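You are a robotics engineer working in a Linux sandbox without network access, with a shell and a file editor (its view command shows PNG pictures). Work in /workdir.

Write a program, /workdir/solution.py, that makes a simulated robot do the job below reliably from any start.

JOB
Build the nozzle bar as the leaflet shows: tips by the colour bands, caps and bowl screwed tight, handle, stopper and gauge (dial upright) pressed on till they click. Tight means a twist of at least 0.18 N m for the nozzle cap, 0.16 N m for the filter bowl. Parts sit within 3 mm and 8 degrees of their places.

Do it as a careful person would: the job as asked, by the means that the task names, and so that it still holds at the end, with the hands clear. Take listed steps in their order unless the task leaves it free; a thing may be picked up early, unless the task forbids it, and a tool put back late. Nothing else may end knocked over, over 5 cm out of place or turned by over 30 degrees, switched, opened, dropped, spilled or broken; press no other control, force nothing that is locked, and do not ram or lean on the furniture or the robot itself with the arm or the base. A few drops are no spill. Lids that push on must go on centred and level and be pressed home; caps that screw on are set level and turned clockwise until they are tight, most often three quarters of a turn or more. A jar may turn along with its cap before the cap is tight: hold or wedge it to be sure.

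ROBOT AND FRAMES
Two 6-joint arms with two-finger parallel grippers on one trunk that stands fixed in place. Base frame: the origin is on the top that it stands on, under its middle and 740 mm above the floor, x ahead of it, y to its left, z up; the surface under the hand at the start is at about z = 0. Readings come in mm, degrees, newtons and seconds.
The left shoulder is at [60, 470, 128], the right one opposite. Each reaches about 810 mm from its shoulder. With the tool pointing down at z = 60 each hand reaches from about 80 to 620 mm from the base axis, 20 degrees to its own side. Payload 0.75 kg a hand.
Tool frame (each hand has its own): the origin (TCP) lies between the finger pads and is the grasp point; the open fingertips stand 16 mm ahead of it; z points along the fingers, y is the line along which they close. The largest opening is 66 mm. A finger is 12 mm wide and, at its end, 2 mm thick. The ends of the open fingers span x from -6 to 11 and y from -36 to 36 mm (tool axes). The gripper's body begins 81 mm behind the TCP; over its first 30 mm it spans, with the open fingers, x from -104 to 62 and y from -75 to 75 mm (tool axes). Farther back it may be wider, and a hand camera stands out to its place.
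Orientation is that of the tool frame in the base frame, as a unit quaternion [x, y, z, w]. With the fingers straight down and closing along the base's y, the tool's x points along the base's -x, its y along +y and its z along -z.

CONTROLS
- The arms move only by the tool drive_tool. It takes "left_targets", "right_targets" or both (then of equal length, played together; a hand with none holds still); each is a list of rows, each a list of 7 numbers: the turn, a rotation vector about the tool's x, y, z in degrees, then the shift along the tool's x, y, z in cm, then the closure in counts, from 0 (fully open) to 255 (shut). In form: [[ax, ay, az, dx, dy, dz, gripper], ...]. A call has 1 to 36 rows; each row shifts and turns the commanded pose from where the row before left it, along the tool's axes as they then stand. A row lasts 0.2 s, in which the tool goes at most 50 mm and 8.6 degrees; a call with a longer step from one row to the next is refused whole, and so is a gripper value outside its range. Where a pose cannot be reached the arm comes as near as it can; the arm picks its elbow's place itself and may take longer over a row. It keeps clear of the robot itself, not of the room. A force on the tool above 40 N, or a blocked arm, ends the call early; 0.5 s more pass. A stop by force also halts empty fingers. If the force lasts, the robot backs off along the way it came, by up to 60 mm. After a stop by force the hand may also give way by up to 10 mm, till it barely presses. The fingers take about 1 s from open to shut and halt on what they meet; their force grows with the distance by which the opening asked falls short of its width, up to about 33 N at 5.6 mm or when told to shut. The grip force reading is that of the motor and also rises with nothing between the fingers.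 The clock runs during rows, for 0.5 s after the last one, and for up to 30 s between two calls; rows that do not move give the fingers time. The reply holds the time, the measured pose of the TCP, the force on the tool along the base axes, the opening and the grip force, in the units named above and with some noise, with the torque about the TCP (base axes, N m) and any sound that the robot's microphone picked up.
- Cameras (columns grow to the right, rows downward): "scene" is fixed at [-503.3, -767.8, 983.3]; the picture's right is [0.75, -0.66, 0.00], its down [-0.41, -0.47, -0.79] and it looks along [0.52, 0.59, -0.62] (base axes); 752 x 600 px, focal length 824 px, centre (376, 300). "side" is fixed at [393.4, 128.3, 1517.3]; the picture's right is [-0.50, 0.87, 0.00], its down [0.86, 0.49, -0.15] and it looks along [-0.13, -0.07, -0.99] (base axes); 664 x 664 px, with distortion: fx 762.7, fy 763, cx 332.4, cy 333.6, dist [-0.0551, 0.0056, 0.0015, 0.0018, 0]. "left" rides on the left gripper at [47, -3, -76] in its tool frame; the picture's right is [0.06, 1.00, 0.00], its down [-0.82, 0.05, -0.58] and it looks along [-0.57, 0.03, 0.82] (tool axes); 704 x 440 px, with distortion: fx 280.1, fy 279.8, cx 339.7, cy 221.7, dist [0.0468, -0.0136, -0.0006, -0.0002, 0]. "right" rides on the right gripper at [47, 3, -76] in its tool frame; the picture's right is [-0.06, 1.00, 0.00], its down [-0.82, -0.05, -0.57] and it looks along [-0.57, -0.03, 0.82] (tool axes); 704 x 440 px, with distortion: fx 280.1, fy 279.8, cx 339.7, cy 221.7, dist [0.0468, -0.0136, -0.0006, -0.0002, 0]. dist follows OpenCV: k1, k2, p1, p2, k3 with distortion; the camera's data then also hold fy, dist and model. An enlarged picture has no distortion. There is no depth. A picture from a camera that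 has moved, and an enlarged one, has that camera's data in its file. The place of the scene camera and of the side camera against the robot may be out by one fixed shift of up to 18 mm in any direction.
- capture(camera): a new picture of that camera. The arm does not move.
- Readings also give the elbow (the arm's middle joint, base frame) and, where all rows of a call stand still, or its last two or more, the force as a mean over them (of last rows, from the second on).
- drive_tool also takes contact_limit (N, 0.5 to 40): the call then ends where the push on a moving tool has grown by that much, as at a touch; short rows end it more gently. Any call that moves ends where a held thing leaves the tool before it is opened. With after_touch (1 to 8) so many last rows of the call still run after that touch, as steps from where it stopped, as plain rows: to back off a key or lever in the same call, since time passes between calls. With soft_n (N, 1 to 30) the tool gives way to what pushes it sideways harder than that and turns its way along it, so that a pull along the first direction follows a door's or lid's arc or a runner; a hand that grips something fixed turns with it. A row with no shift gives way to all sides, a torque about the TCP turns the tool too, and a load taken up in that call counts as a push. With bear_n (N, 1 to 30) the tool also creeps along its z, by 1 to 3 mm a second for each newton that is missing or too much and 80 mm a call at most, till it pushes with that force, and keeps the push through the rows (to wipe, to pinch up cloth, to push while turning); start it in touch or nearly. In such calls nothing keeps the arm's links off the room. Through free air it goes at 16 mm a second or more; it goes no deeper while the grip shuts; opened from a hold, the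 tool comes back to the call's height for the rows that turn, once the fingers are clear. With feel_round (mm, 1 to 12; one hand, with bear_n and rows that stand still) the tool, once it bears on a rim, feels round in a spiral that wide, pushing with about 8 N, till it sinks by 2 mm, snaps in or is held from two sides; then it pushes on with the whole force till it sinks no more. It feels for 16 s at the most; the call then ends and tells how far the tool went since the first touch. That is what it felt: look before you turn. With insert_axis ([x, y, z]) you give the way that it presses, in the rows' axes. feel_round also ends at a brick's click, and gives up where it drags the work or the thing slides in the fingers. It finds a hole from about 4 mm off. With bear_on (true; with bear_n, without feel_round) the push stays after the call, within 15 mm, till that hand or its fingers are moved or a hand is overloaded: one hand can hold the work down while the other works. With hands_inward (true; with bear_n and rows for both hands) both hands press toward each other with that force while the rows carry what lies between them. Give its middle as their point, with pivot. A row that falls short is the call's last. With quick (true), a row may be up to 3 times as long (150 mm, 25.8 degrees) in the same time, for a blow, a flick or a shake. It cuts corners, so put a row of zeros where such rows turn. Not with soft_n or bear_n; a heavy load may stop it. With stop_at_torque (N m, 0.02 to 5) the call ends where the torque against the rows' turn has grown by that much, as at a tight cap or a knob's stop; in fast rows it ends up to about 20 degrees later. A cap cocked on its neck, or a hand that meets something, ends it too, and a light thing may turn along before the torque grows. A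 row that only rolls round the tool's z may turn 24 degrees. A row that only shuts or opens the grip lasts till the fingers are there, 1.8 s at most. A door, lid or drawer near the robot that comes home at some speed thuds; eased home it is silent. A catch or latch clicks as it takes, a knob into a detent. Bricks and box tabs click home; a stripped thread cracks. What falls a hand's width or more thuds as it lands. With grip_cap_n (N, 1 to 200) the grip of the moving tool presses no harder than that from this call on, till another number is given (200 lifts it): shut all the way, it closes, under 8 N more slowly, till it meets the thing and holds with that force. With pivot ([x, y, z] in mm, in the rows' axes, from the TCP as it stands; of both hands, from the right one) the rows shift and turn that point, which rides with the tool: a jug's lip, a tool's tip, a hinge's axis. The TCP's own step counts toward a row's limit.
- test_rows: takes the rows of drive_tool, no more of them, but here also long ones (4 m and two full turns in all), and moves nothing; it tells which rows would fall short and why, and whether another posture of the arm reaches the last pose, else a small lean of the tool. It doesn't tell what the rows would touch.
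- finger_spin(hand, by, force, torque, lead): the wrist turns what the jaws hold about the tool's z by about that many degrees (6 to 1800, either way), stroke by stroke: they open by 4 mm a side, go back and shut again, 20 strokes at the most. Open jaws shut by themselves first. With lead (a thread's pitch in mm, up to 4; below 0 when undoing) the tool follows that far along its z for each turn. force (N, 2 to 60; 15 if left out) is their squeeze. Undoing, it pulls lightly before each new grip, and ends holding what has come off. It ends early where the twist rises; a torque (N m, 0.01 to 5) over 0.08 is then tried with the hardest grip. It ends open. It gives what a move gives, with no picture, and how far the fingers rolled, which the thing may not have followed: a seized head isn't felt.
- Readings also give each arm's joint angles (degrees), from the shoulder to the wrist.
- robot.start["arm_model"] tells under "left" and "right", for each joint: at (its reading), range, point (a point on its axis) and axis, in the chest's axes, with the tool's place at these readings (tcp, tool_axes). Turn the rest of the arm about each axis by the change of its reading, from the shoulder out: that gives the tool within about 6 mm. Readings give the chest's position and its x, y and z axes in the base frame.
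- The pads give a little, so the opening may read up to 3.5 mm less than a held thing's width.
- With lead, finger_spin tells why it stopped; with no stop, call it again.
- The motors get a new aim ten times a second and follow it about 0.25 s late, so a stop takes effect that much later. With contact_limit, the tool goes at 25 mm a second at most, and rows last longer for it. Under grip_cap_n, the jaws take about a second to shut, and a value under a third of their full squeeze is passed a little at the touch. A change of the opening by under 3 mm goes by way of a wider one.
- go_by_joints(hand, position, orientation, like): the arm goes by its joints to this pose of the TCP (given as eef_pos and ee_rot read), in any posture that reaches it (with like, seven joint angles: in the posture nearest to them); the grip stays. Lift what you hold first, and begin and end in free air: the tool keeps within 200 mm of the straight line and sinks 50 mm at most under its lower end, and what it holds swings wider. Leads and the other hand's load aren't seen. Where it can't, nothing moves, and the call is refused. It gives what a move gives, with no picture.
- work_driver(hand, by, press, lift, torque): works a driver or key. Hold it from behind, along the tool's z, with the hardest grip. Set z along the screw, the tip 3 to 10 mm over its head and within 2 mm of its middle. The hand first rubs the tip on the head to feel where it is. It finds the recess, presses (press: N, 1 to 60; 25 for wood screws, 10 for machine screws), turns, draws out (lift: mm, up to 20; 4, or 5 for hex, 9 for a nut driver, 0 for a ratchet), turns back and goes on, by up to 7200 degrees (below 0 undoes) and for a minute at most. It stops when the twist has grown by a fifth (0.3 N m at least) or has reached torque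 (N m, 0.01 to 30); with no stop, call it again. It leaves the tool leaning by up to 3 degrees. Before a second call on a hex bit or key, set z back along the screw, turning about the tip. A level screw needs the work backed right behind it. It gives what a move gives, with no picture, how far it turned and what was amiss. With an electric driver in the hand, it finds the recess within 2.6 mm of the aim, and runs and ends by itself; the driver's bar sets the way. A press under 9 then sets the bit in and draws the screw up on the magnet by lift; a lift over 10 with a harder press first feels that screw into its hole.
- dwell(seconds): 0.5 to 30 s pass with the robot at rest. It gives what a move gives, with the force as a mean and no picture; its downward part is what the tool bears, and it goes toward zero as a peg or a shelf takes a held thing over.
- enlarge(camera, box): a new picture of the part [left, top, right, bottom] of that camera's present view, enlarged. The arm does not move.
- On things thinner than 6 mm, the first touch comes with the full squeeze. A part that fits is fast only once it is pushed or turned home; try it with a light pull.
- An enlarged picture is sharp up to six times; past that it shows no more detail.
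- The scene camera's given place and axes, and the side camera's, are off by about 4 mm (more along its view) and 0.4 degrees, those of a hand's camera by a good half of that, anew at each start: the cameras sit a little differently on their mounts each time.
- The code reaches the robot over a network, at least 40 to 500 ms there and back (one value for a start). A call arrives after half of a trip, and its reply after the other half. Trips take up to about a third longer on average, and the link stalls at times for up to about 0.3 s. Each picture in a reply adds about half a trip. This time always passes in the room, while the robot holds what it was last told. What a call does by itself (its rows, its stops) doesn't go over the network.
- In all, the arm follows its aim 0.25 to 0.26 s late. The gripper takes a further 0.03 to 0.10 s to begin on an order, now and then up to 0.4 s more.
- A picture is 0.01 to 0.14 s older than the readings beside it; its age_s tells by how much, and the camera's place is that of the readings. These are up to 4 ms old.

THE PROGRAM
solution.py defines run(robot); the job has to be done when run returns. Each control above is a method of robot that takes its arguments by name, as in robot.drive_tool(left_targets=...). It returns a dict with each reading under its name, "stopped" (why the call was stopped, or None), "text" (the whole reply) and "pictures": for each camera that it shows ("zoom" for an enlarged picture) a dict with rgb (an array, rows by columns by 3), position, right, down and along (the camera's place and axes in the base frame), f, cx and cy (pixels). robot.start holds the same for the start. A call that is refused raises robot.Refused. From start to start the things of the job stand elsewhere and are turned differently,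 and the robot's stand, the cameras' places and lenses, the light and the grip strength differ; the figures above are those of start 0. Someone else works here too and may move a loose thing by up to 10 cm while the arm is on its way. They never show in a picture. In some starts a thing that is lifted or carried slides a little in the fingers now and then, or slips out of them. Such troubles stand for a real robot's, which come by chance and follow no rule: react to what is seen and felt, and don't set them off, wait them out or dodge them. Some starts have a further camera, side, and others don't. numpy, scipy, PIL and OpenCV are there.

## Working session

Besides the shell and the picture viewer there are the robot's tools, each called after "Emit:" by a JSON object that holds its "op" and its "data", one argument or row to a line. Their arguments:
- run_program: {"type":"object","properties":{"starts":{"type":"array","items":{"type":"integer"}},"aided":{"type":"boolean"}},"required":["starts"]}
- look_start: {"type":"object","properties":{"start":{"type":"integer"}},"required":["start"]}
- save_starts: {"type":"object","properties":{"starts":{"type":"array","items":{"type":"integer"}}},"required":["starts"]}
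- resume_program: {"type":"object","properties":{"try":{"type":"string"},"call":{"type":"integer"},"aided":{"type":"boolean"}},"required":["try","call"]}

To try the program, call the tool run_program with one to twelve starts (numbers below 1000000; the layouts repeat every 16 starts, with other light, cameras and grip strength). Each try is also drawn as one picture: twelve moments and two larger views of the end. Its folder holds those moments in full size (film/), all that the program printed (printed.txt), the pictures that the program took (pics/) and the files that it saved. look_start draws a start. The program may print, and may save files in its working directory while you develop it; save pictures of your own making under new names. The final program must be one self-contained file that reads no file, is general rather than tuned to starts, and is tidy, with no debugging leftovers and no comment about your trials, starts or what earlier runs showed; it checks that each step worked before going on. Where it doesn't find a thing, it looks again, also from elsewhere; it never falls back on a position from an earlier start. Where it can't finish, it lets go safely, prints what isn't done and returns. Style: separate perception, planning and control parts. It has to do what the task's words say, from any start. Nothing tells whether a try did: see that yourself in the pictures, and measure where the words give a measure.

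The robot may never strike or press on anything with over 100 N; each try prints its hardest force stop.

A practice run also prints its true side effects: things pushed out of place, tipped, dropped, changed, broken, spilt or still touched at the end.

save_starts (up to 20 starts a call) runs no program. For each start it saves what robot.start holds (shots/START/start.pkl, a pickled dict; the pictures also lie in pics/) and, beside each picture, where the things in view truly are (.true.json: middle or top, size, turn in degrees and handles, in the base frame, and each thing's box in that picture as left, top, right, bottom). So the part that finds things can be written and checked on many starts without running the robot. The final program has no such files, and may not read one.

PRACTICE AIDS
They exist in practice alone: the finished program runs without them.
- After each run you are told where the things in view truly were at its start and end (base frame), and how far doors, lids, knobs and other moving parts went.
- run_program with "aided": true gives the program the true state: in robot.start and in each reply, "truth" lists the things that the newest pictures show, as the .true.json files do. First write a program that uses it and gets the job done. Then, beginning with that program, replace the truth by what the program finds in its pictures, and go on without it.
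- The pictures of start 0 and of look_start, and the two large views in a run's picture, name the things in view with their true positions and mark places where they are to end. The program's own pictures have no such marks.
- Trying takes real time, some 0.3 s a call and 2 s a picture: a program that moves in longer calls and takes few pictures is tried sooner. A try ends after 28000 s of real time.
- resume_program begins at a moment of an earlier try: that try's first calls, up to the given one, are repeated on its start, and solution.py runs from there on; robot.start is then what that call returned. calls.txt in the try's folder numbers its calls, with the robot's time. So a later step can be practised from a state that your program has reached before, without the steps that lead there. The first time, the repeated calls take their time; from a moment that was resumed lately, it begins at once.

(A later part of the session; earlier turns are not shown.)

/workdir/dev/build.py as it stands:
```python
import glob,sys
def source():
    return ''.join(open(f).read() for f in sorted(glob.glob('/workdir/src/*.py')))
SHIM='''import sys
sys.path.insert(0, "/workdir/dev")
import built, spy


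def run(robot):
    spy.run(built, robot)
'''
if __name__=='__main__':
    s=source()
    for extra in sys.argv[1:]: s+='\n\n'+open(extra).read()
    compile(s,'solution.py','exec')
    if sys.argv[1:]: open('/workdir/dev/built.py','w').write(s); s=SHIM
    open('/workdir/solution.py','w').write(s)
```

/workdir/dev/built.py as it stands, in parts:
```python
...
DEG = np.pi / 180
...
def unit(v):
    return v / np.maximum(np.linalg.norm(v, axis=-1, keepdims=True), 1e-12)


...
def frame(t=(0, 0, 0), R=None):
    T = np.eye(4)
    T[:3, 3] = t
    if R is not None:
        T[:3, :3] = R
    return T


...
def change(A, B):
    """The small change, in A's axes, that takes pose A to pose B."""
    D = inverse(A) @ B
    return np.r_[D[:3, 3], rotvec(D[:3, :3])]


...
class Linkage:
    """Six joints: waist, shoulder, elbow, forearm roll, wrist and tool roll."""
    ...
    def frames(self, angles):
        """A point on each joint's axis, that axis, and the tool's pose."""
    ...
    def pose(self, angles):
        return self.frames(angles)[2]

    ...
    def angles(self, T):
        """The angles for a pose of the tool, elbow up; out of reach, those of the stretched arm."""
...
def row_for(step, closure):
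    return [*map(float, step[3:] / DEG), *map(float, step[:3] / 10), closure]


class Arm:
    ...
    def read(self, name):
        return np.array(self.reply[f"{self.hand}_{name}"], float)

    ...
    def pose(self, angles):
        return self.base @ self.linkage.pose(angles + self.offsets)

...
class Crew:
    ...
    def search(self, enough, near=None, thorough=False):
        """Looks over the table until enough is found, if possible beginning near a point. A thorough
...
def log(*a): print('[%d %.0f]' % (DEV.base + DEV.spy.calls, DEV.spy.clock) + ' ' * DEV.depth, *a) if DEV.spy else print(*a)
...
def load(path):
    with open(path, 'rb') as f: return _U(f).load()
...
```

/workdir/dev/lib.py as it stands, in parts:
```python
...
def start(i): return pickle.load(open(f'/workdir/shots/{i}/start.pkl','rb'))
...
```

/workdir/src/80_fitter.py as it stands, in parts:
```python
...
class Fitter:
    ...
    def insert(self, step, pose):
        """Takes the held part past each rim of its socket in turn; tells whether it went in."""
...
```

View /workdir/runs/040_start316/film.png

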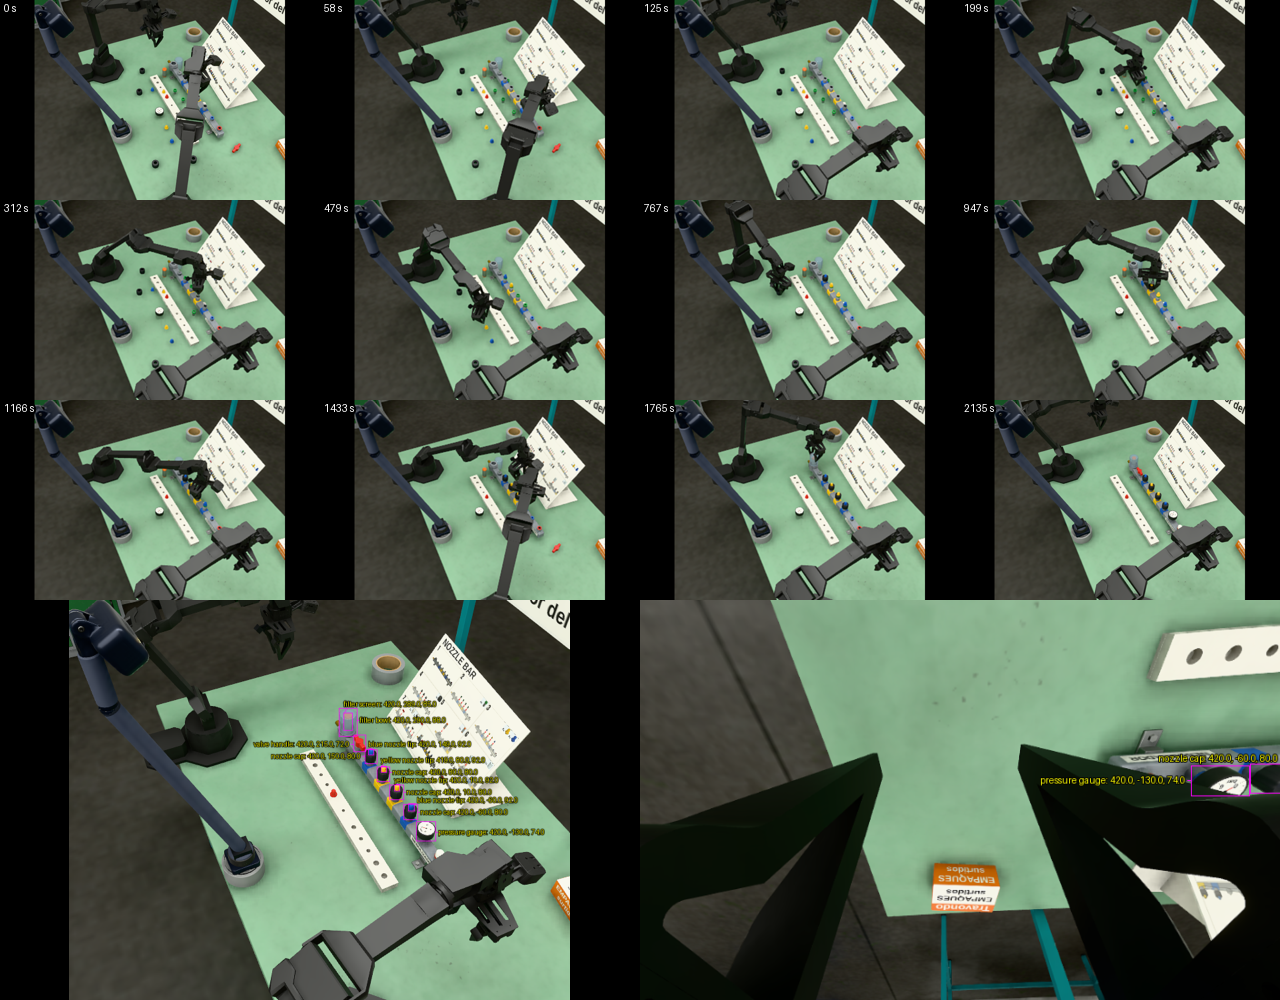

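```bash
cd /workdir/runs/040_start316; python3 - <<'EOF'
import json,glob,os
calls={int(l.split()[0]):l.split() for l in open('calls.txt') if l[0].isdigit()}
fs=sorted(glob.glob('pics/*.json'),key=lambda f:int(os.path.basename(f).split('_')[0]))
print([os.path.basename(f) for f in fs[:14]])
print([(k,c[3]) for k,c in calls.items() if c[3]!='drive_tool'][:14])
shots=[c for c in calls.values() if c[3] in('capture','enlarge')]
fs=[f for f in fs if not os.path.basename(f).startswith('000')]
for c,f in zip(shots,fs):
    d=json.load(open(f))
    if 1080<float(c[1])<1720:
        print(c[0],c[1],c[3][:3],os.path.basename(f), [round(v) for v in d['position']], [round(v,2) for v in d['along']])
EOF
sed -n 780,800p calls.txt; sed -n 928,1000p calls.txt | tr '\n' ';'
```

```text
['000_left.json', '000_scene.json', '000_side.json', '000_right.json', '003_zoom.json', '009_zoom.json', '011_scene.json', '012_side.json', '014_left.json', '018_right.json', '022_left.json', '025_left.json', '029_right.json', '032_right.json']
[(3, 'enlarge'), (7, 'enlarge'), (9, 'capture'), (10, 'capture'), (12, 'capture'), (15, 'capture'), (18, 'capture'), (20, 'capture'), (23, 'capture'), (25, 'capture'), (28, 'capture'), (30, 'capture'), (32, 'capture'), (34, 'capture')]
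626 1092.1 cap 680_left.json [457, 6, 221] [-0.48, 0.11, -0.87]
628 1095.4 enl 682_zoom.json [462, 4, 192] [-0.5, 0.13, -0.86]
687 1213.5 enl 743_zoom.json [410, 59, 161] [0.14, -0.53, -0.83]
691 1220.2 cap 747_right.json [207, -288, 146] [0.51, 0.24, -0.83]
692 1221.3 enl 748_zoom.json [207, -288, 146] [0.51, 0.24, -0.83]
694 1224.9 enl 750_zoom.json [206, -285, 121] [0.51, 0.26, -0.82]
698 1231.6 enl 755_zoom.json [206, -286, 136] [0.51, 0.25, -0.82]
701 1236.2 enl 758_zoom.json [353, -91, 221] [0.55, 0.03, -0.83]
708 1244.2 enl 765_zoom.json [353, -90, 222] [0.55, 0.03, -0.83]
715 1252.2 enl 772_zoom.json [354, -90, 222] [0.55, 0.03, -0.83]
722 1259.8 enl 779_zoom.json [354, -89, 222] [0.56, 0.04, -0.83]
731 1270.3 enl 788_zoom.json [350, -90, 235] [0.57, 0.06, -0.82]
738 1278.0 enl 795_zoom.json [363, -76, 230] [0.58, 0.05, -0.81]
745 1285.1 enl 802_zoom.json [363, -76, 230] [0.58, 0.04, -0.81]
752 1292.2 enl 809_zoom.json [364, -76, 229] [0.58, 0.04, -0.81]
761 1302.1 enl 819_zoom.json [363, -76, 229] [0.58, 0.04, -0.81]
768 1309.8 enl 826_zoom.json [365, -74, 228] [0.58, 0.04, -0.81]
775 1317.0 enl 833_zoom.json [365, -74, 228] [0.58, 0.04, -0.81]
782 1324.7 enl 840_zoom.json [365, -74, 228] [0.58, 0.04, -0.81]
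796 1345.1 cap 854_right.json [97, -116, 154] [0.56, 0.09, -0.82]
797 1345.6 enl 855_zoom.json [97, -116, 154] [0.56, 0.09, -0.82]
813 1375.5 cap 872_right.json [127, -78, 244] [0.43, -0.39, -0.81]
817 1382.2 cap 876_right.json [95, -76, 146] [0.39, -0.44, -0.81]
818 1383.0 enl 877_zoom.json [95, -76, 146] [0.39, -0.45, -0.81]
820 1387.0 enl 879_zoom.json [98, -77, 118] [0.4, -0.45, -0.8]
827 1397.6 enl 886_zoom.json [96, -76, 133] [0.39, -0.45, -0.8]
830 1404.5 enl 889_zoom.json [376, -90, 209] [0.39, 0.42, -0.82]
831 1405.2 cap 890_right.json [376, -90, 210] [0.39, 0.42, -0.82]
835 1410.1 enl 894_zoom.json [384, -96, 201] [0.43, 0.41, -0.8]
836 1410.8 cap 895_right.json [384, -96, 201] [0.43, 0.41, -0.8]
838 1413.5 enl 897_zoom.json [384, -96, 189] [0.42, 0.39, -0.82]
839 1414.2 cap 898_right.json [384, -96, 189] [0.42, 0.39, -0.82]
846 1422.7 enl 905_zoom.json [384, -98, 188] [0.43, 0.41, -0.8]
847 1423.4 cap 906_right.json [384, -98, 188] [0.43, 0.41, -0.8]
850 1426.6 enl 909_zoom.json [385, -98, 189] [0.43, 0.42, -0.8]
851 1427.3 cap 910_right.json [385, -98, 189] [0.43, 0.42, -0.8]
854 1432.5 enl 913_zoom.json [386, -97, 187] [0.44, 0.42, -0.8]
855 1433.3 cap 914_right.json [386, -97, 187] [0.44, 0.42, -0.8]
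859 1437.8 enl 919_zoom.json [385, -98, 188] [0.43, 0.42, -0.8]
860 1438.5 cap 920_right.json [385, -98, 189] [0.43, 0.42, -0.8]
862 1441.4 enl 922_zoom.json [386, -96, 174] [0.42, 0.4, -0.81]
863 1442.1 cap 923_right.json [386, -96, 174] [0.42, 0.4, -0.81]
871 1453.1 enl 931_zoom.json [386, -97, 178] [0.42, 0.41, -0.81]
872 1453.9 cap 932_right.json [386, -97, 180] [0.42, 0.41, -0.81]
880 1463.5 enl 940_zoom.json [387, -96, 169] [0.41, 0.4, -0.82]
881 1464.3 cap 941_right.json [387, -96, 169] [0.41, 0.4, -0.82]
884 1468.5 enl 944_zoom.json [388, -96, 205] [0.4, 0.4, -0.82]
888 1473.1 cap 948_right.json [389, -96, 215] [0.41, 0.4, -0.82]
890 1475.7 enl 950_zoom.json [387, -95, 191] [0.42, 0.4, -0.81]
931 1533.2 enl 992_zoom.json [405, -105, 166] [0.12, 0.57, -0.81]
944 1562.3 cap 1005_right.json [408, -112, 216] [0.16, 0.57, -0.81]
946 1565.9 enl 1007_zoom.json [408, -108, 190] [0.17, 0.56, -0.81]
994 1666.0 enl 1056_zoom.json [452, -99, 193] [-0.38, 0.47, -0.8]
998 1677.8 cap 1061_left.json [320, 307, 177] [0.48, -0.24, -0.84]
999 1679.2 enl 1062_zoom.json [320, 307, 177] [0.48, -0.24, -0.84]
1002 1684.2 enl 1065_zoom.json [322, 303, 155] [0.49, -0.26, -0.83]
1007 1692.2 enl 1070_zoom.json [321, 306, 168] [0.48, -0.25, -0.84]
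1009 1695.7 enl 1072_zoom.json [379, 285, 219] [0.53, 0.09, -0.84]
1016 1704.2 enl 1079_zoom.json [380, 286, 204] [0.54, 0.09, -0.84]
1018 1706.3 enl 1081_zoom.json [379, 285, 204] [0.54, 0.08, -0.84]
1021 1711.1 enl 1084_zoom.json [384, 283, 187] [0.51, 0.09, -0.85]
1024 1716.2 enl 1087_zoom.json [385, 282, 220] [0.5, 0.1, -0.86]
780 1323.1 s drive_tool
781 1324.4 s drive_tool
782 1324.7 s enlarge
783 1326.2 s drive_tool
784 1327.4 s drive_tool
785 1328.7 s drive_tool
786 1329.7 s drive_tool
787 1330.8 s drive_tool
788 1332.0 s drive_tool
789 1333.1 s drive_tool
790 1334.6 s drive_tool
791 1336.2 s drive_tool
792 1337.3 s drive_tool
793 1339.2 s drive_tool
794 1341.5 s drive_tool
795 1344.7 s drive_tool
796 1345.1 s capture
797 1345.6 s enlarge
798 1348.7 s drive_tool
799 1350.9 s drive_tool
800 1352.2 s drive_tool
928 1530.3 s drive_tool;929 1531.5 s drive_tool;930 1532.8 s drive_tool;931 1533.2 s enlarge;932 1534.8 s drive_tool;933 1536.1 s drive_tool;934 1541.1 s drive_tool;935 1542.3 s drive_tool;936 1544.6 s drive_tool;937 1548.6 s drive_tool;938 1549.6 s drive_tool;939 1551.9 s drive_tool;940 1555.9 s drive_tool;941 1559.4 s drive_tool;942 1560.7 s drive_tool;943 1561.9 s drive_tool;944 1562.3 s capture;945 1565.5 s drive_tool;946 1565.9 s enlarge;947 1567.4 s drive_tool;948 1569.6 s drive_tool;949 1570.9 s drive_tool;950 1572.1 s drive_tool;951 1573.8 s drive_tool;952 1576.1 s drive_tool;953 1579.0 s drive_tool;954 1581.8 s drive_tool;955 1583.1 s drive_tool;956 1584.3 s drive_tool;957 1585.6 s drive_tool;958 1588.4 s drive_tool;959 1590.1 s drive_tool;960 1593.3 s drive_tool;961 1596.2 s drive_tool;962 1600.7 s drive_tool;963 1603.6 s drive_tool;964 1604.9 s drive_tool;965 1608.6 s drive_tool;966 1611.5 s drive_tool;967 1612.7 s drive_tool;968 1617.2 s drive_tool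;969 1620.0 s drive_tool;970 1621.2 s drive_tool;971 1624.3 s drive_tool;972 1627.1 s drive_tool;973 1628.4 s drive_tool;974 1632.4 s drive_tool;975 1635.3 s drive_tool;976 1636.5 s drive_tool;977 1637.8 s drive_tool;978 1639.1 s drive_tool;979 1642.3 s drive_tool;980 1645.2 s drive_tool;981 1647.9 s drive_tool;982 1650.1 s drive_tool;983 1651.4 s drive_tool;984 1653.2 s drive_tool;985 1654.5 s drive_tool;986 1655.8 s drive_tool;987 1657.0 s drive_tool;988 1658.2 s drive_tool;989 1659.5 s drive_tool;990 1660.8 s drive_tool;991 1662.0 s drive_tool;992 1663.3 s drive_tool;993 1665.6 s drive_tool;994 1666.0 s enlarge;995 1673.1 s drive_tool;996 1676.2 s drive_tool;997 1677.5 s drive_tool;998 1677.8 s capture;999 1679.2 s enlarge;1000 1681.8 s drive_tool;
```

View /workdir/runs/040_start316/film/09_1433s.png

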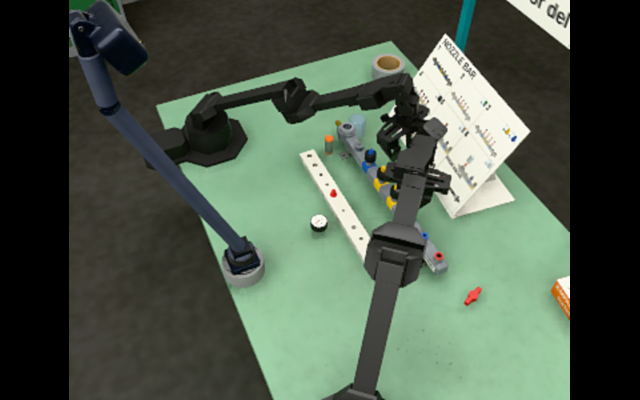

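```bash
cd /workdir; cp solution.py dev/solution_040.py; cat > solution.py <<'EOF'
def run(robot):
    for k, v in robot.start.items():
        if k not in ("pictures", "arm_model"):
            print(k, v)
EOF
cat src/60_linkage*
```

```text
# ======================================================================================
# Planning: an arm's kinematics
# ======================================================================================

JOINT_RANGE = np.array([(-170, 170), (-100, 66), (21, 172), (-170, 170), (12, 122), (-170, 170)]) * DEG
UPPER_ARM, FOREARM, HAND, ELBOW_BEND = 305.85, 300.0, 199.75, 11.227 * DEG


class Linkage:
    """Six joints: waist, shoulder, elbow, forearm roll, wrist and tool roll."""

    def __init__(self, shoulder, mirrored):
        self.shoulder = np.array(shoulder, float)
        self.signs = np.array([-1, 1, 1, -1, 1, -1]) if mirrored else np.ones(6)

    def frames(self, angles):
        """A point on each joint's axis, that axis, and the tool's pose."""
        waist, shoulder, elbow, twist, wrist, roll = angles * self.signs
        plane = rot(EZ * waist)
        bend = self.shoulder + plane @ rot(EY * (shoulder + ELBOW_BEND))[:, 2] * UPPER_ARM
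        fore = plane @ rot(EY * (shoulder + elbow)) @ rot(EZ * twist)
        centre = bend + fore[:, 2] * FOREARM
        R = fore @ rot(EY * wrist) @ rot(EZ * roll)
        points = np.array([self.shoulder, self.shoulder, bend, centre, centre, centre])
        axes = np.array([EZ, plane[:, 1], plane[:, 1], fore[:, 2], fore[:, 1], R[:, 2]])
        return points, axes * self.signs[:, None], frame(centre + R[:, 2] * HAND, R)

    def pose(self, angles):
        return self.frames(angles)[2]

    def jacobian(self, angles):
        """The small change of the tool's pose, in its own axes, for each joint."""
        points, axes, T = self.frames(angles)
        return np.c_[np.cross(axes, T[:3, 3] - points) @ T[:3, :3], axes @ T[:3, :3]].T

    def friction(self, angles):
        """How far each joint trails its command; the shoulder does so the more, the farther it reaches."""
        lever = np.linalg.norm((self.frames(angles)[0][2:4].mean(0) - self.shoulder)[:2])
        return np.array([0.24, 0.13 + lever / 660, 0.4, 0.15, 0.09, 0.12]) * DEG

    def meets_robot(self, angles):
        """Whether the gripper's body comes too near the shoulder, or the forearm too near the trunk
        on the hand's way to or from this pose."""
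        joints, _, tool = self.frames(angles)
        body = carry(tool, [(0, y, -97) for y in (-30, 0, 30)])
        forearm = np.linspace(joints[2], [joints[3], joints[3] - 50 * tool[:3, 2]], 7).reshape(-1, 3)
        return (np.linalg.norm(body - self.shoulder + 14 * EZ, axis=1).min() < 143
                or TRUNK.distance(forearm).min() < 48)

    def angles(self, T):
        """The angles for a pose of the tool, elbow up; out of reach, those of the stretched arm."""
        way = T[:3, 3] - T[:3, 2] * HAND - self.shoulder
        out, span = np.hypot(*way[:2]), np.linalg.norm(way)
        cosine = (UPPER_ARM ** 2 + span ** 2 - FOREARM ** 2) / (2 * UPPER_ARM * span)
        upper = np.arctan2(out, way[2]) - np.arccos(np.clip(cosine, -1, 1))
        fore = np.arctan2(out - UPPER_ARM * np.sin(upper), way[2] - UPPER_ARM * np.cos(upper))
        M = (rot(EZ * heading(way)) @ rot(EY * fore)).T @ T[:3, :3]
        return self.signs * [heading(way), upper - ELBOW_BEND, fore - upper + ELBOW_BEND, heading(M[:, 2]),
                             np.arccos(np.clip(M[2, 2], -1, 1)), np.arctan2(M[2, 1], -M[2, 0])]


def within_range(angles, spare=0):
    return bool(((angles >= JOINT_RANGE[:, 0] + spare) & (angles <= JOINT_RANGE[:, 1] - spare)).all())
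```

Emit:
{"op": "resume_program", "data": {
  "try": "040_start316",
  "call": 688
}}

```text
start 316: the program ran to its end; ended at 1216 s after 0 calls; force stops 0; side effects: none; picture: runs/041_start316/film.png
truly, at the start (base frame, mm): strainer middle [364.0, 60.0, 16.0], turned 21.0 degrees; strainer middle [374.0, -38.0, 16.0], turned -48.0 degrees; strainer middle [451.0, 170.0, 16.0], turned -117.0 degrees; strainer middle [353.0, 133.0, 16.0], turned 176.0 degrees; blue nozzle tip middle [249.0, 204.0, 13.0], turned 138.0 degrees; blue nozzle tip middle [202.0, -137.0, 13.0], turned -86.0 degrees; yellow nozzle tip middle [295.0, 155.0, 25.0], turned -90.0 degrees; yellow nozzle tip middle [212.0, -55.0, 13.0], turned 89.0 degrees; filter screen middle [359.0, 282.0, 29.0], turned 125.0 degrees; nozzle cap middle [177.0, 217.0, 12.0], turned -169.0 degrees; nozzle cap middle [254.0, 364.0, 12.0], turned -95.0 degrees; nozzle cap middle [246.0, -265.0, 12.0], turned 62.0 degrees; nozzle cap middle [82.0, -214.0, 12.0], turned 35.0 degrees; filter bowl middle [469.0, 318.0, 30.0], turned 65.0 degrees; valve handle middle [460.0, -295.0, 8.0], turned 21.0 degrees; pressure gauge middle [215.0, 34.0, 20.0], turned -28.0 degrees
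truly, at the end (base frame, mm): strainer middle [420.0, 10.0, 70.0], turned 31.0 degrees; strainer middle [420.0, -59.0, 70.0], turned -56.0 degrees; strainer middle [420.0, 149.0, 70.0], turned -121.0 degrees; strainer middle [419.0, 80.0, 70.0], turned 178.0 degrees; blue nozzle tip middle [420.0, 149.0, 92.0], turned 145.0 degrees; blue nozzle tip middle [419.0, -59.0, 93.0], turned -134.0 degrees; yellow nozzle tip middle [419.0, 80.0, 92.0], turned -84.0 degrees; yellow nozzle tip middle [420.0, 10.0, 92.0], turned 111.0 degrees; filter screen middle [359.0, 282.0, 29.0], turned 125.0 degrees; nozzle cap middle [420.0, 80.0, 80.0], turned 148.0 degrees; nozzle cap middle [420.0, 150.0, 80.0], turned -80.0 degrees; nozzle cap middle [246.0, -265.0, 12.0], turned 62.0 degrees; nozzle cap middle [420.0, 10.0, 80.0], turned -28.0 degrees; filter bowl middle [469.0, 318.0, 30.0], turned 65.0 degrees; valve handle middle [460.0, -295.0, 8.0], turned 21.0 degrees; pressure gauge middle [215.0, 34.0, 20.0], turned -28.0 degrees
stopped None
text time_s: 1215.5
left_eef_pos: [422.1, 13.8, 105.4]
left_ee_rot: [0.633, 0.774, 0.003, 0.011]
left_contact_force: [2.5, -3.5, -0.6]
left_wrist_torque: [0.03, 0.02, -0.01]
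left_opening: 47.3
left_grasp_force: 0.0
left_joint angles: [51.8, 64.4, 0.0, 6.0, -0.7, 108.6, -27.1]
left_elbow: [243.2, 237.1, 204.1]
left hand out of reach, approached as far as the arm can: row 2 (row 2: joint 3 at its end (1 is at the shoulder); short by 11.0 mm and 2.0 degrees)
right_eef_pos: [284.8, -432.5, 257.1]
right_ee_rot: [0.025, 0.999, 0.024, -0.003]
right_contact_force: [0.2, 0.3, -0.4]
right_wrist_torque: [0.01, 0.0, 0.0]
right_opening: 41.1
right_grasp_force: 0.1
right_joint angles: [7.1, -24.6, 0.0, 108.7, 2.7, 95.9, 10.2]
right_elbow: [-10.1, -479.1, 425.9]
left joints allow a turn about the tool's z of: [140.0, -200.0]
chest position: [0.1, -0.1, 128.0]
chest axes: [[1.0, 0.0, 0.0], [0.0, 1.0, 0.0], [0.0, 0.0, 1.0]]
time_s 1215.5
left_eef_pos [422.1, 13.8, 105.4]
left_ee_rot [0.633, 0.774, 0.003, 0.011]
left_contact_force [2.5, -3.5, -0.6]
left_wrist_torque [0.03, 0.02, -0.01]
left_opening 47.3
left_grasp_force 0.0
left_joint angles [51.8, 64.4, 0.0, 6.0, -0.7, 108.6, -27.1]
left_elbow [243.2, 237.1, 204.1]
left hand out of reach, approached as far as the arm can row 2 (row 2: joint 3 at its end (1 is at the shoulder); short by 11.0 mm and 2.0 degrees)
right_eef_pos [284.8, -432.5, 257.1]
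right_ee_rot [0.025, 0.999, 0.024, -0.003]
right_contact_force [0.2, 0.3, -0.4]
right_wrist_torque [0.01, 0.0, 0.0]
right_opening 41.1
right_grasp_force 0.1
right_joint angles [7.1, -24.6, 0.0, 108.7, 2.7, 95.9, 10.2]
right_elbow [-10.1, -479.1, 425.9]
left joints allow a turn about the tool's z of [140.0, -200.0]
chest position [0.1, -0.1, 128.0]
chest axes [[1.0, 0.0, 0.0], [0.0, 1.0, 0.0], [0.0, 0.0, 1.0]]
```

```bash
cd /workdir; python3 - <<'EOF'
import glob,re,numpy as np
rows=[]
for f in sorted(glob.glob('runs/03[3-9]_*/log.txt')):
    for l in open(f):
        if 'BEHIND' in l:
            m=re.search(r"BEHIND (\[.*?\]) \[(.*?)\] F \[(.*?)\](.*)",l)
            v=np.array(m[2].split(),float)
            rows.append((np.linalg.norm(v),f[5:17],l.strip()[:170],m[1]))
mv=[r for r in rows if "'move'" in r[3]]
print(len(rows),len(mv))
for r in sorted(mv,reverse=True)[:25]: print('%.0f'%r[0],r[1],r[2])
print()
for r in sorted([r for r in rows if r not in mv],reverse=True)[:15]: print('%.0f'%r[0],r[1],r[2])
EOF
grep -l "out of reach" runs/0[23]*/log.txt | head; cat dev/spy.py | head -60
python3 - <<'EOF'
import sys
sys.path.insert(0,'/workdir/dev')
import build
s=build.source()
s+='''

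def run(robot):
    np.set_printoptions(precision=1, suppress=True)
    r = robot.start
    link = Linkage((60, 470, 128), True)
    a = np.delete(r["left_joint angles"], 2) * DEG
    print(link.pose(a)[:3, 3], r["left_eef_pos"])
    b = a + np.array([0, -22, 30, 0, -8, 0]) * DEG
    for t in np.linspace(0, 1, 6):
        print(link.pose(a + t * (b - a))[:3, 3])
    T = link.pose(b)
    try:
        r = robot.go_by_joints(hand="left", position=T[:3, 3].tolist(), orientation=Rotation.from_matrix(T[:3, :3]).as_quat().tolist(), like=np.insert(b / DEG, 2, 0).tolist())
        print(r["text"], r["stopped"])
    except robot.Refused as e:
        print("refused", e)
    r = robot.drive_tool(left_targets=[[0, 0, 0, 0, 0, 0, 72]] * 2)
    print(r["text"])
'''
open('/workdir/solution.py','w').write(s)
EOF
```

```text
1532 791
414 034_start119 [195 464]   BEHIND ['move', 'travel'] [  50.2 -410.8   20.2] F [-0.3  0.  -2.3]
238 034_start114 [501 936]   BEHIND ['move', 'travel'] [ 168.4 -167.6    3.8] F [ 0.9 -2.7  0.2] stopped in row 8 (left hand): the held thing left the tool; the commanded pose is now the 
193 036_start142 [67 148]   BEHIND ['move', 'travel'] [ -11.8 -192.6   -6.3] F [ 1.  -0.9  0.8] stopped in row 7 (left hand): the held thing left the tool; the commanded pose is now the m
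163 034_start119 [102 167]   BEHIND ['move', 'travel'] [129.9 -97.  -13.9] F [ 1.5 -2.1  1.1] stopped in row 8 (left hand): the held thing left the tool; the commanded pose is now the mea
109 035_start206 [117 201]   BEHIND ['move', 'move'] [-55.5  92.5  13.4] F [3.4 3.1 0.7] stopped in row 7 (right hand): the held thing left the tool; the commanded pose is now the measure
84 038_start162 [304 561]   BEHIND ['move', 'travel'] [84.1 -1.5  7.5] F [1.6 3.  0.1] stopped in row 9 (right hand): the held thing left the tool; the commanded pose is now the measured
47 034_start119 [593 1148]    BEHIND ['move', 'travel'] [ -5.5   0.6 -46.3] F [-0.5  0.2  1.6]
42 036_start156 [293 558]   BEHIND ['move', 'travel'] [ 40.9  -4.2 -10.2] F [ 3.2 -1.6  0.8] stopped in row 2 (left hand): the held thing left the tool; the commanded pose is now the mea
40 034_start127 [325 530]    BEHIND ['move', 'travel'] [ -7.9  25.6 -30.3] F [ 0.4 -4.9  9.3]
26 035_start211 [3085 6719]   BEHIND ['move', 'move'] [-9.7 -1.1 23.6] F [ 0.5 -4.5 -0.3]
24 035_start211 [1941 4925]   BEHIND ['move', 'move'] [-8.5 -2.5 22.8] F [0.6 3.5 0.7]
23 035_start209 [339 659]    BEHIND ['move', 'move'] [-2.9 -6.4 22.3] F [ 0.2 -3.4  1.1]
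22 035_start211 [721 1798]   BEHIND ['move', 'move'] [-5.8 -2.3 20.9] F [-0.1  7.1 -0.5]
22 035_start211 [1927 4882]   BEHIND ['move', 'move'] [-5.  -1.  21.1] F [-0.5 -2.7 -0.8]
21 034_start114 [785 1598]    BEHIND ['move', 'travel'] [-2.8  8.2 19.2] F [-0.9 -2.8 -0.2]
20 035_start211 [3071 6675]   BEHIND ['move', 'move'] [-5.9  2.1 19.3] F [-0.1 -3.6  1.5]
20 034_start114 [755 1509]    BEHIND ['move', 'travel'] [-4.3  5.4 18.7] F [-0.5 -2.  -0.7]
19 034_start114 [795 1628]    BEHIND ['move', 'travel'] [-6.5  6.8 17. ] F [-0.9 -3.3 -0.3]
19 034_start114 [745 1478]    BEHIND ['move', 'travel'] [-3.   8.2 17.3] F [ 0.1 -1.6  0.4]
19 036_start129 [1154 2058]   BEHIND ['move', 'travel'] [ 2.3 -4.  18.8] F [-4.4  0.8 -1.4]
19 035_start206 [344 659]    BEHIND ['move', 'move'] [-1.  -4.2 18.8] F [ 0.2 -1.1  1.5]
19 038_start162 [119 242]    BEHIND ['move', 'travel'] [-3.9  4.8 17.6] F [-1.1 -5.3  0.3]
18 035_start200 [1206 2268]   BEHIND ['move', 'move'] [-0.1  6.1 17.1] F [-1.1 -4.8 -0.2]
18 035_start200 [996 1662]   BEHIND ['move', 'move'] [-3.1  4.6 17.1] F [ 0.2 -0.4  1.3]
18 036_start129 [1721 3745]   BEHIND ['move', 'travel'] [ 0.9 -4.4 17.2] F [-3.5  0.1  0.4]

56 039_start162 [399 855]    BEHIND ['reach_down', 'close_in'] [ 34.9  19.3 -38.8] F [ 0.1 -0.9  1.1]
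56 039_start162 [398 853]    BEHIND ['reach_down', 'close_in'] [ 34.9  19.3 -38.8] F [ 0.3 -0.3  0.6]
55 039_start162 [352 700]    BEHIND ['reach_down', 'close_in'] [ 35.3  20.  -37.8] F [-1.5 -0.1  1.9]
55 039_start162 [353 702]    BEHIND ['reach_down', 'close_in'] [ 35.2  20.1 -37.7] F [-0.8  0.1  0.4]
55 038_start162 [461 1092]    BEHIND ['reach_down', 'close_in'] [ 34.2  17.9 -39.4] F [-0.3 -0.1  0.7]
55 038_start162 [462 1093]    BEHIND ['reach_down', 'close_in'] [ 34.1  17.9 -39.4] F [ 0.   0.  -0.1]
54 038_start162 [370 743]    BEHIND ['reach_down', 'close_in'] [ 35.   15.6 -38.4] F [-0.4  0.5  0.9]
54 038_start162 [369 742]    BEHIND ['reach_down', 'close_in'] [ 35.   15.5 -38.4] F [0.3 0.5 2.6]
54 039_start162 [376 777]    BEHIND ['reach_down', 'close_in'] [ 33.2  19.  -38.2] F [ 0.3 -1.2  1. ]
54 039_start162 [375 776]    BEHIND ['reach_down', 'close_in'] [ 33.3  18.8 -38.2] F [-0.3 -0.3 -0.1]
52 038_start162 [416 914]    BEHIND ['reach_down', 'close_in'] [ 31.9  13.9 -38.3] F [-0.3 -0.1  0.1]
52 038_start162 [415 913]    BEHIND ['reach_down', 'close_in'] [ 31.9  13.8 -38.3] F [0.3 0.9 0.4]
48 038_start162 [440 1019]    BEHIND ['reach_down', 'close_in'] [ 29.3  15.5 -34.3] F [ 0.2 -0.3  1.4]
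48 038_start162 [439 1018]    BEHIND ['reach_down', 'close_in'] [ 29.3  15.5 -34.3] F [ 0.  -0.4  1.4]
47 038_start162 [347 672]    BEHIND ['reach_down', 'close_in'] [ 27.3  14.5 -35. ] F [-1.  -1.3  0.5]
runs/030_start66/log.txt
runs/032_start94/log.txt
runs/034_start114/log.txt
runs/034_start116/log.txt
runs/034_start119/log.txt
runs/034_start122/log.txt
runs/034_start125/log.txt
runs/034_start127/log.txt
runs/035_start202/log.txt
runs/035_start206/log.txt
import time,sys,os,collections,traceback
class Spy:
    def __init__(s,robot): s.__dict__.update(robot=robot,start=robot.start,Refused=robot.Refused,calls=0,spent=collections.defaultdict(lambda:[0,0.,0.]),clock=robot.start.get('time_s',0))
    def __getattr__(s,name):
        if name.startswith('__'): raise AttributeError(name)
        def call(**kw):
            t=time.time(); s.calls+=1; r=getattr(s.robot,name)(**kw); e=s.spent[name]; e[0]+=1; e[1]+=time.time()-t
            if 'time_s' in r: e[2]+=r['time_s']-s.clock; s.clock=r['time_s']
            for l in r.get('text','').splitlines():
                if l.strip() and 'of its own' not in l and not l.startswith(('left_','right_','time_s','chest','taken','2.03 times','left joints allow','right joints allow')): print('[%d %.0f] SAID %s: %s'%(s.calls+getattr(s,'base',0) if 'base' in s.__dict__ else s.calls,s.clock,name,l[:160]))
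            return r
        return call
def run(mod,robot):
    out=sys.stdout; sys.stdout=open('log.txt','w',buffering=1); s=Spy(robot); t=time.time(); c=time.process_time(); tail=''
    try: tail=mod.run(s) or ''
    except Exception: tail=traceback.format_exc(limit=-3); traceback.print_exc(file=sys.stdout)
    sys.stdout=out
    print(time.strftime('%H:%M:%S',time.gmtime(t)),'real %.0f cpu %.0f'%(time.time()-t,time.process_time()-c),{k:'%d %.0fs sim %.0f'%tuple(v) for k,v in s.spent.items()},tail)
```

Emit:
{"op": "resume_program", "data": {
  "try": "040_start316",
  "call": 688
}}

```text
start 316: the program ran to its end; ended at 1219 s after 2 calls; force stops 0; side effects: none; picture: runs/042_start316/film.png
truly, at the start (base frame, mm): strainer middle [364.0, 60.0, 16.0], turned 21.0 degrees; strainer middle [374.0, -38.0, 16.0], turned -48.0 degrees; strainer middle [451.0, 170.0, 16.0], turned -117.0 degrees; strainer middle [353.0, 133.0, 16.0], turned 176.0 degrees; blue nozzle tip middle [249.0, 204.0, 13.0], turned 138.0 degrees; blue nozzle tip middle [202.0, -137.0, 13.0], turned -86.0 degrees; yellow nozzle tip middle [295.0, 155.0, 25.0], turned -90.0 degrees; yellow nozzle tip middle [212.0, -55.0, 13.0], turned 89.0 degrees; filter screen middle [359.0, 282.0, 29.0], turned 125.0 degrees; nozzle cap middle [177.0, 217.0, 12.0], turned -169.0 degrees; nozzle cap middle [254.0, 364.0, 12.0], turned -95.0 degrees; nozzle cap middle [246.0, -265.0, 12.0], turned 62.0 degrees; nozzle cap middle [82.0, -214.0, 12.0], turned 35.0 degrees; filter bowl middle [469.0, 318.0, 30.0], turned 65.0 degrees; valve handle middle [460.0, -295.0, 8.0], turned 21.0 degrees; pressure gauge middle [215.0, 34.0, 20.0], turned -28.0 degrees
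truly, at the end (base frame, mm): strainer middle [420.0, -59.0, 70.0], turned -56.0 degrees; blue nozzle tip middle [420.0, 149.0, 92.0], turned 145.0 degrees; blue nozzle tip middle [419.0, -59.0, 93.0], turned -134.0 degrees; yellow nozzle tip middle [420.0, 10.0, 92.0], turned 111.0 degrees; filter screen middle [359.0, 282.0, 29.0], turned 125.0 degrees; nozzle cap middle [420.0, 80.0, 80.0], turned 148.0 degrees; nozzle cap middle [420.0, 150.0, 80.0], turned -80.0 degrees; nozzle cap middle [246.0, -265.0, 12.0], turned 62.0 degrees; nozzle cap middle [420.0, 10.0, 80.0], turned -28.0 degrees; filter bowl middle [469.0, 318.0, 30.0], turned 65.0 degrees; valve handle middle [460.0, -295.0, 8.0], turned 21.0 degrees; pressure gauge middle [215.0, 34.0, 20.0], turned -28.0 degrees; drain stopper middle [452.0, -9.0, 14.0], turned -13.0 degrees; parts holder middle [294.0, 50.0, 9.0], turned -90.0 degrees; red nozzle tip middle [294.0, 115.0, 25.0], turned -90.0 degrees; leaflet middle [661.0, 124.0, 133.0], turned -95.0 degrees
[422.   13.8 104.9] [422.1, 13.8, 105.4]
[422.   13.8 104.9]
[419.5  16.9 119.4]
[415.9  21.6 133.4]
[411.   27.7 146.5]
[405.1  35.3 158.8]
[398.1  44.3 170. ]
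time_s: 1217.2
left_eef_pos: [400.1, 42.1, 132.0]
left_ee_rot: [0.633, 0.772, 0.019, -0.056]
left_contact_force: [8.1, -10.4, 2.4]
left_wrist_torque: [0.01, -0.02, 0.05]
left_opening: 47.3
left_grasp_force: 0.1
left_joint angles: [51.8, 62.4, 0.0, 4.9, -0.9, 119.5, -27.4]
left_elbow: [240.8, 238.9, 214.0]
right_eef_pos: [284.8, -432.5, 257.1]
right_ee_rot: [0.025, 0.999, 0.024, -0.003]
right_contact_force: [0.6, 0.2, -0.8]
right_wrist_torque: [-0.02, -0.01, 0.01]
right_opening: 41.1
right_grasp_force: 0.1
right_joint angles: [7.1, -24.6, 0.0, 108.7, 2.7, 95.9, 10.2]
right_elbow: [-10.1, -479.1, 425.9]
chest position: [0.1, -0.1, 128.0]
chest axes: [[1.0, 0.0, 0.0], [0.0, 1.0, 0.0], [0.0, 0.0, 1.0]] None
time_s: 1218.5
left_eef_pos: [400.1, 42.1, 132.5]
left_ee_rot: [0.634, 0.772, 0.019, -0.055]
left_contact_force: [7.4, -9.8, 3.0]
left_mean force: [7.24, -9.34, 2.32]
left_wrist_torque: [-0.02, -0.03, 0.05]
left_opening: 47.3
left_grasp_force: 0.0
left_joint angles: [51.8, 62.3, 0.0, 4.8, -0.9, 119.5, -27.4]
left_elbow: [241.1, 238.9, 215.0]
right_eef_pos: [284.8, -432.5, 257.1]
right_ee_rot: [0.025, 0.999, 0.024, -0.003]
right_contact_force: [-0.8, -0.2, 0.5]
right_mean force: [0.19, -0.08, 0.34]
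right_wrist_torque: [-0.01, -0.01, 0.0]
right_opening: 41.1
right_grasp_force: 0.0
right_joint angles: [7.1, -24.6, 0.0, 108.7, 2.7, 95.9, 10.2]
right_elbow: [-10.1, -479.1, 425.9]
left joints allow a turn about the tool's z of: [140.0, -200.0]
chest position: [0.1, -0.1, 128.0]
chest axes: [[1.0, 0.0, 0.0], [0.0, 1.0, 0.0], [0.0, 0.0, 1.0]]
```

```bash
cd /workdir; grep -h "out of reach" runs/03[3-9]*/log.txt | grep -o -E "joint [0-9] at its end|would meet[^;]*|too far[^;]*|\(row [0-9]+: [^;]*" | sed -E 's/row [0-9]+: //' | sort | uniq -c | sort -rn | head; grep -c "joint 3 at its end" runs/0[23]*/log.txt | grep -v ":0"; grep -n -B12 -A25 "^\[195 464\]   BEHIND" runs/034_start119/log.txt | cut -c1-220; python3 - <<'EOF'
import pickle
s=pickle.load(open('/workdir/shots/0/start.pkl','rb'))
print(s['arm_model']['left'])
EOF
```

```text
    127 (the arm would meet the robot's body
      6 (the arm is stretched
381-[189 442]   settle miss [-0.8 -0.6 -0.2] F [ 1.  -1.   0.5] 
382-[191 444]    settle miss [-0.1  0.2  1. ] F [ 1.  -0.3  0.6] 
383-[191 444]   reach_down True miss [-0.1  0.2  1. ] F [ 1.  -0.3  0.6] 
384-[192 446]   grip F [ 2.1 -0.8  2.6] z 19.6 open 18.0    
385-[192 446]   => close_in strainer@[130.  329.9   5.7] t84.0 y140.0
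386-[194 448]   fit 138_see_load score 0.59 n 189 chg [ 1.1 -1.6  0.3 -2.9 -1.1 -1.8]
387-[194 448]   fit 139_see_load score 0.59 n 190 chg [ 1.2 -1.6  0.3 -3.  -1.3 -1.9]
388-[194 448]  see_load hold [-24.9   1.7  -0.8] t58.4 y162.6 
389-[194 448] choose_placing P(False [183.8 -52.    7.2] t84.0 y152.8 c20.4) (15.5s)
390-[194 448] set_down [183.8 -52.    7.2] t84.0 y152.8
391-[194 448]  move left [166.5 -62.7  87.8] t142.4 y-153.3 strainer@[-24.9   1.7  -0.8] t58.4 y162.6
392-[195 464] SAID drive_tool: left hand out of reach, approached as far as the arm can: row 1 (row 1: the arm would meet the robot's body; short by 5.0 mm and 0.0 degrees)
393:[195 464]   BEHIND ['move', 'travel'] [  50.2 -410.8   20.2] F [-0.3  0.  -2.3] 
394-[197 464]   fit 140_see_load score 0.63 n 189 chg [ 0.2  0.1  0.   0.1 -0.2  0. ]
395-[197 464]   fit 141_see_load score 0.64 n 189 chg [ 0.2  0.1  0.   0.1 -0.3  0. ]
396-[197 464]  see_load hold [-25.    1.6  -0.6] t58.6 y162.6 
397-[197 464]  stock 142 0.5s 16 new ['nozzle cap@[ 24.9 235.9  16.9] t89.4 y156.5'] lost []
398-[199 474]   BEHIND ['settle', 'set_down'] [-7.9  2.9 -6.9] F [-1.4  3.8  0. ] 
399-[200 475]  settle miss [-1.6  0.7 -1. ] F [0.3 0.7 2.9] 
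400-[201 477]  release
401-[203 480]   => release strainer@[183.5 -52.6   4. ] t84.1 y152.9
402-[203 480]  => set_down True
403-[203 480] ==== ADVANCE strainer 4 try 2
404-[203 480] pick strainer@[183.8 -52.    7.2] t84.0 y152.8 strainer 4
405-[203 480]  approach strainer@[183.8 -52.    7.2] t84.0 y152.8 function
406-[203 480]   choose_grasp G(right lean32 w20 o35 c7.3) (1.8s)
407-[203 480]   move left [290. 440. 260.] t180.0 y180.0
408-[204 487]   move right [170.6 -58.9  83.9] t180.0 y-120.0 None
409-[205 491]    BEHIND ['move', 'travel'] [-3.4  3.6  7.6] F [-0.2  0.5  2.3] 
410-[207 492]   fit 143_calibrated_picture score 0.28 n 126 chg [ 0.6  0.5  0.7  0.2 -0.  -0.1]
411-[207 492]   stock 144 0.6s 18 new ['yellow tip@[207.8 -49.1  11.3] t104.0 y90.3'] lost []
412-[208 492]   examine 145 strainer@[185.  -50.4   5.5] t83.2 y-152.8 moved [ 0.1 -0.3  1.3] 
413-[208 492]   choose_grasp G(right lean31 w20 o35 c7.4) (1.5s)
414-[208 492]   move right [121.9 -90.1  48.9] t128.0 y-147.8 None
415-[210 499]   fit 146_calibrated_picture score 0.49 n 203 chg [-0.   1.7  2.4  0.  -0.3  0.2]
416-[210 499]   calibrate right base [-4.  -8.6  0.3] t0.0 y0.0 off [ 0.5  0.1 -0.1 -1.5 -1.  -0.1] 
417-[210 499]   => approach (strainer@[185.  -50.4   5.5] t83.2 y-152.8, G(right lean31 w20 o35 c7.4))
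418-[210 499]  close_in strainer@[185.  -50.4   5.5] t83.2 y-152.8 G(right lean31 w20 o35 c7.4)
{'at': [48.95, -0.7, 0.0, 73.06, 0.05, 108.81, 48.8], 'range': [[-175.0, 175.0], [-104.0, 70.0], [0.0, 0.0], [2.0, 178.0], [-175.0, 175.0], [-105.0, 126.0], [-175.0, 175.0]], 'point': [[60.0, 470.0, -48.0], [60.0, 470.0, 0.0], [60.0, 470.0, 0.0], [96.7, 427.9, 300.7], [221.9, 284.1, 361.4], [284.5, 212.3, 391.7], [283.0, 213.8, 286.9]], 'axis': [[0.0, 0.0, -1.0], [0.7541, 0.6568, 0.0], [0.0, 0.0, 0.0], [0.7541, 0.6568, 0.0], [-0.6259, 0.7186, -0.303], [0.7543, 0.6566, -0.0009], [0.0141, -0.0149, 0.9998]], 'slides': [False, False, False, False, False, False, False], 'tcp': [281.7, 215.3, 192.0], 'tool_axes': [[-0.9999, 0.0019, 0.0133], [0.0021, 0.9999, 0.0149], [-0.0133, 0.0149, -0.9998]]}
```

```bash
cd /workdir; cat > dev/e_elbow.py <<'EOF'
import sys
sys.path.insert(0,'/workdir/dev')
import build
s=build.source()
s+='''

def run(robot):
    np.set_printoptions(precision=1, suppress=True)
    link = Linkage((60, 470, 128), True)
    state = {"r": robot.start}
    def ang(): return np.delete(state["r"]["left_joint angles"], 2) * DEG
    def tell(tag, r):
        state["r"] = r
        print(tag, r["time_s"], r["left_eef_pos"], r["left_joint angles"], r["left_contact_force"], r["stopped"], [l for l in r["text"].splitlines() if not l.startswith(("left_", "right_", "chest", "time", "left joints"))])
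    def rows_to(b, n):
        way = np.linspace(ang(), b, n + 1)
        return [row_for(change(link.pose(p), link.pose(q)), 72) for p, q in zip(way, way[1:])]
    def drive(tag, d, n=4):
        tell(tag, robot.drive_tool(left_targets=rows_to(ang() + np.array(d) * DEG, n) + [[0] * 6 + [72]]))
    def joints(tag, b, like=True):
        T = link.pose(b)
        try:
            tell(tag, robot.go_by_joints(hand="left", position=T[:3, 3].tolist(), orientation=Rotation.from_matrix(T[:3, :3]).as_quat().tolist(), **(dict(like=np.insert(b / DEG, 2, 0).tolist()) if like else {})))
        except robot.Refused as e:
            print(tag, "refused", e)
'''+sys.stdin.read()
open('/workdir/solution.py','w').write(s)
EOF
python3 dev/e_elbow.py <<'EOF'
    drive("lift", [0, -10, 0, 0, 6, 0])
    b = ang() + np.array([0, -35, 50, 0, -18, 0]) * DEG
    print(b / DEG, link.pose(b)[:3, 3])
    print(robot.test_rows(left_targets=rows_to(b, 6))["text"])
    joints("joints", b)
    joints("joints again", b)
    joints("joints free", b, False)
    b = link.angles(frame((290, 440, 260), np.diag([-1, 1, -1])))
    joints("park", b)
EOF
```

```text
(no output)
```

Emit:
{"op": "resume_program", "data": {
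  "try": "040_start316",
  "call": 688
}}

```text
start 316: the program ran to its end; ended at 1224 s after 6 calls; force stops 0; side effects: none; picture: runs/043_start316/film.png
truly, at the start (base frame, mm): strainer middle [364.0, 60.0, 16.0], turned 21.0 degrees; strainer middle [374.0, -38.0, 16.0], turned -48.0 degrees; strainer middle [451.0, 170.0, 16.0], turned -117.0 degrees; strainer middle [353.0, 133.0, 16.0], turned 176.0 degrees; blue nozzle tip middle [249.0, 204.0, 13.0], turned 138.0 degrees; blue nozzle tip middle [202.0, -137.0, 13.0], turned -86.0 degrees; yellow nozzle tip middle [295.0, 155.0, 25.0], turned -90.0 degrees; yellow nozzle tip middle [212.0, -55.0, 13.0], turned 89.0 degrees; filter screen middle [359.0, 282.0, 29.0], turned 125.0 degrees; nozzle cap middle [177.0, 217.0, 12.0], turned -169.0 degrees; nozzle cap middle [254.0, 364.0, 12.0], turned -95.0 degrees; nozzle cap middle [246.0, -265.0, 12.0], turned 62.0 degrees; nozzle cap middle [82.0, -214.0, 12.0], turned 35.0 degrees; filter bowl middle [469.0, 318.0, 30.0], turned 65.0 degrees; valve handle middle [460.0, -295.0, 8.0], turned 21.0 degrees; pressure gauge middle [215.0, 34.0, 20.0], turned -28.0 degrees
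truly, at the end (base frame, mm): strainer middle [420.0, -59.0, 70.0], turned -56.0 degrees; blue nozzle tip middle [420.0, 149.0, 92.0], turned 145.0 degrees; blue nozzle tip middle [419.0, -59.0, 93.0], turned -134.0 degrees; yellow nozzle tip middle [419.0, 80.0, 92.0], turned -84.0 degrees; yellow nozzle tip middle [420.0, 10.0, 92.0], turned 111.0 degrees; filter screen middle [359.0, 282.0, 29.0], turned 125.0 degrees; nozzle cap middle [420.0, 80.0, 80.0], turned 148.0 degrees; nozzle cap middle [420.0, 150.0, 80.0], turned -80.0 degrees; nozzle cap middle [246.0, -265.0, 12.0], turned 62.0 degrees; nozzle cap middle [420.0, 10.0, 80.0], turned -28.0 degrees; filter bowl middle [469.0, 318.0, 30.0], turned 65.0 degrees; valve handle middle [460.0, -295.0, 8.0], turned 21.0 degrees; pressure gauge middle [215.0, 34.0, 20.0], turned -28.0 degrees; drain stopper middle [452.0, -9.0, 14.0], turned -13.0 degrees; leaflet middle [661.0, 124.0, 133.0], turned -95.0 degrees; tape roll middle [690.0, 530.0, 24.0], turned -90.0 degrees
lift 1217.4 [406.1, 34.6, 201.4] [51.8, 55.0, 0.0, 5.2, -0.9, 115.2, -27.0] [5.1, -6.6, 1.8] None []
[ 51.8  20.   55.2  -0.9  97.2 -27. ] [356.2  98.6 268.2]
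left hand would fall short: row 2, 3, 4, 5, 6 (row 2: joint 3 at its end (1 is at the shoulder); short by 9.0 mm and 1.0 degrees; another posture of the arm reaches the last pose)
joints 1219.8 [380.9, 67.6, 240.2] [51.8, 51.1, 0.0, 4.5, -1.2, 125.5, -27.2] [6.1, -8.2, 4.0] None []
joints again 1220.9 [380.9, 67.7, 240.4] [51.8, 51.1, 0.0, 4.5, -1.2, 125.5, -27.2] [6.2, -8.2, 4.2] None []
joints free 1222.0 [380.8, 67.8, 240.6] [51.8, 51.0, 0.0, 4.5, -1.2, 125.5, -27.2] [6.2, -8.5, 4.1] None []
park 1224.0 [538.3, 370.6, 313.1] [11.9, 41.2, 0.0, 7.6, -0.4, 125.4, 7.7] [13.5, -3.3, 8.3] None []
```

```bash
cd /workdir; python3 dev/e_elbow.py <<'EOF'
    drive("lift", [0, -10, 0, 0, 6, 0])
    def radial(tag, mm, n=1, hold=2, **k):
        pts, _, T = link.frames(ang())
        step = unit(pts[3] - pts[0]) @ T[:3, :3] * mm / n / 10
        tell(tag + str(mm), robot.drive_tool(left_targets=[[0, 0, 0, *map(float, step), 72]] * n + [[0] * 6 + [72]] * hold, **k))
    for mm in (2, 2, 2, 2, 2, 2, -2, -2, -2, -2, -2, -2, -2, -2, 20, 20, -10, -10, -10):
        radial("radial ", mm)
    if ang()[2] < 20 * DEG:
        for mm in (45, -45, 45, -45):
            radial("radial ", mm, hold=0)
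EOF
```

```text
(no output)
```

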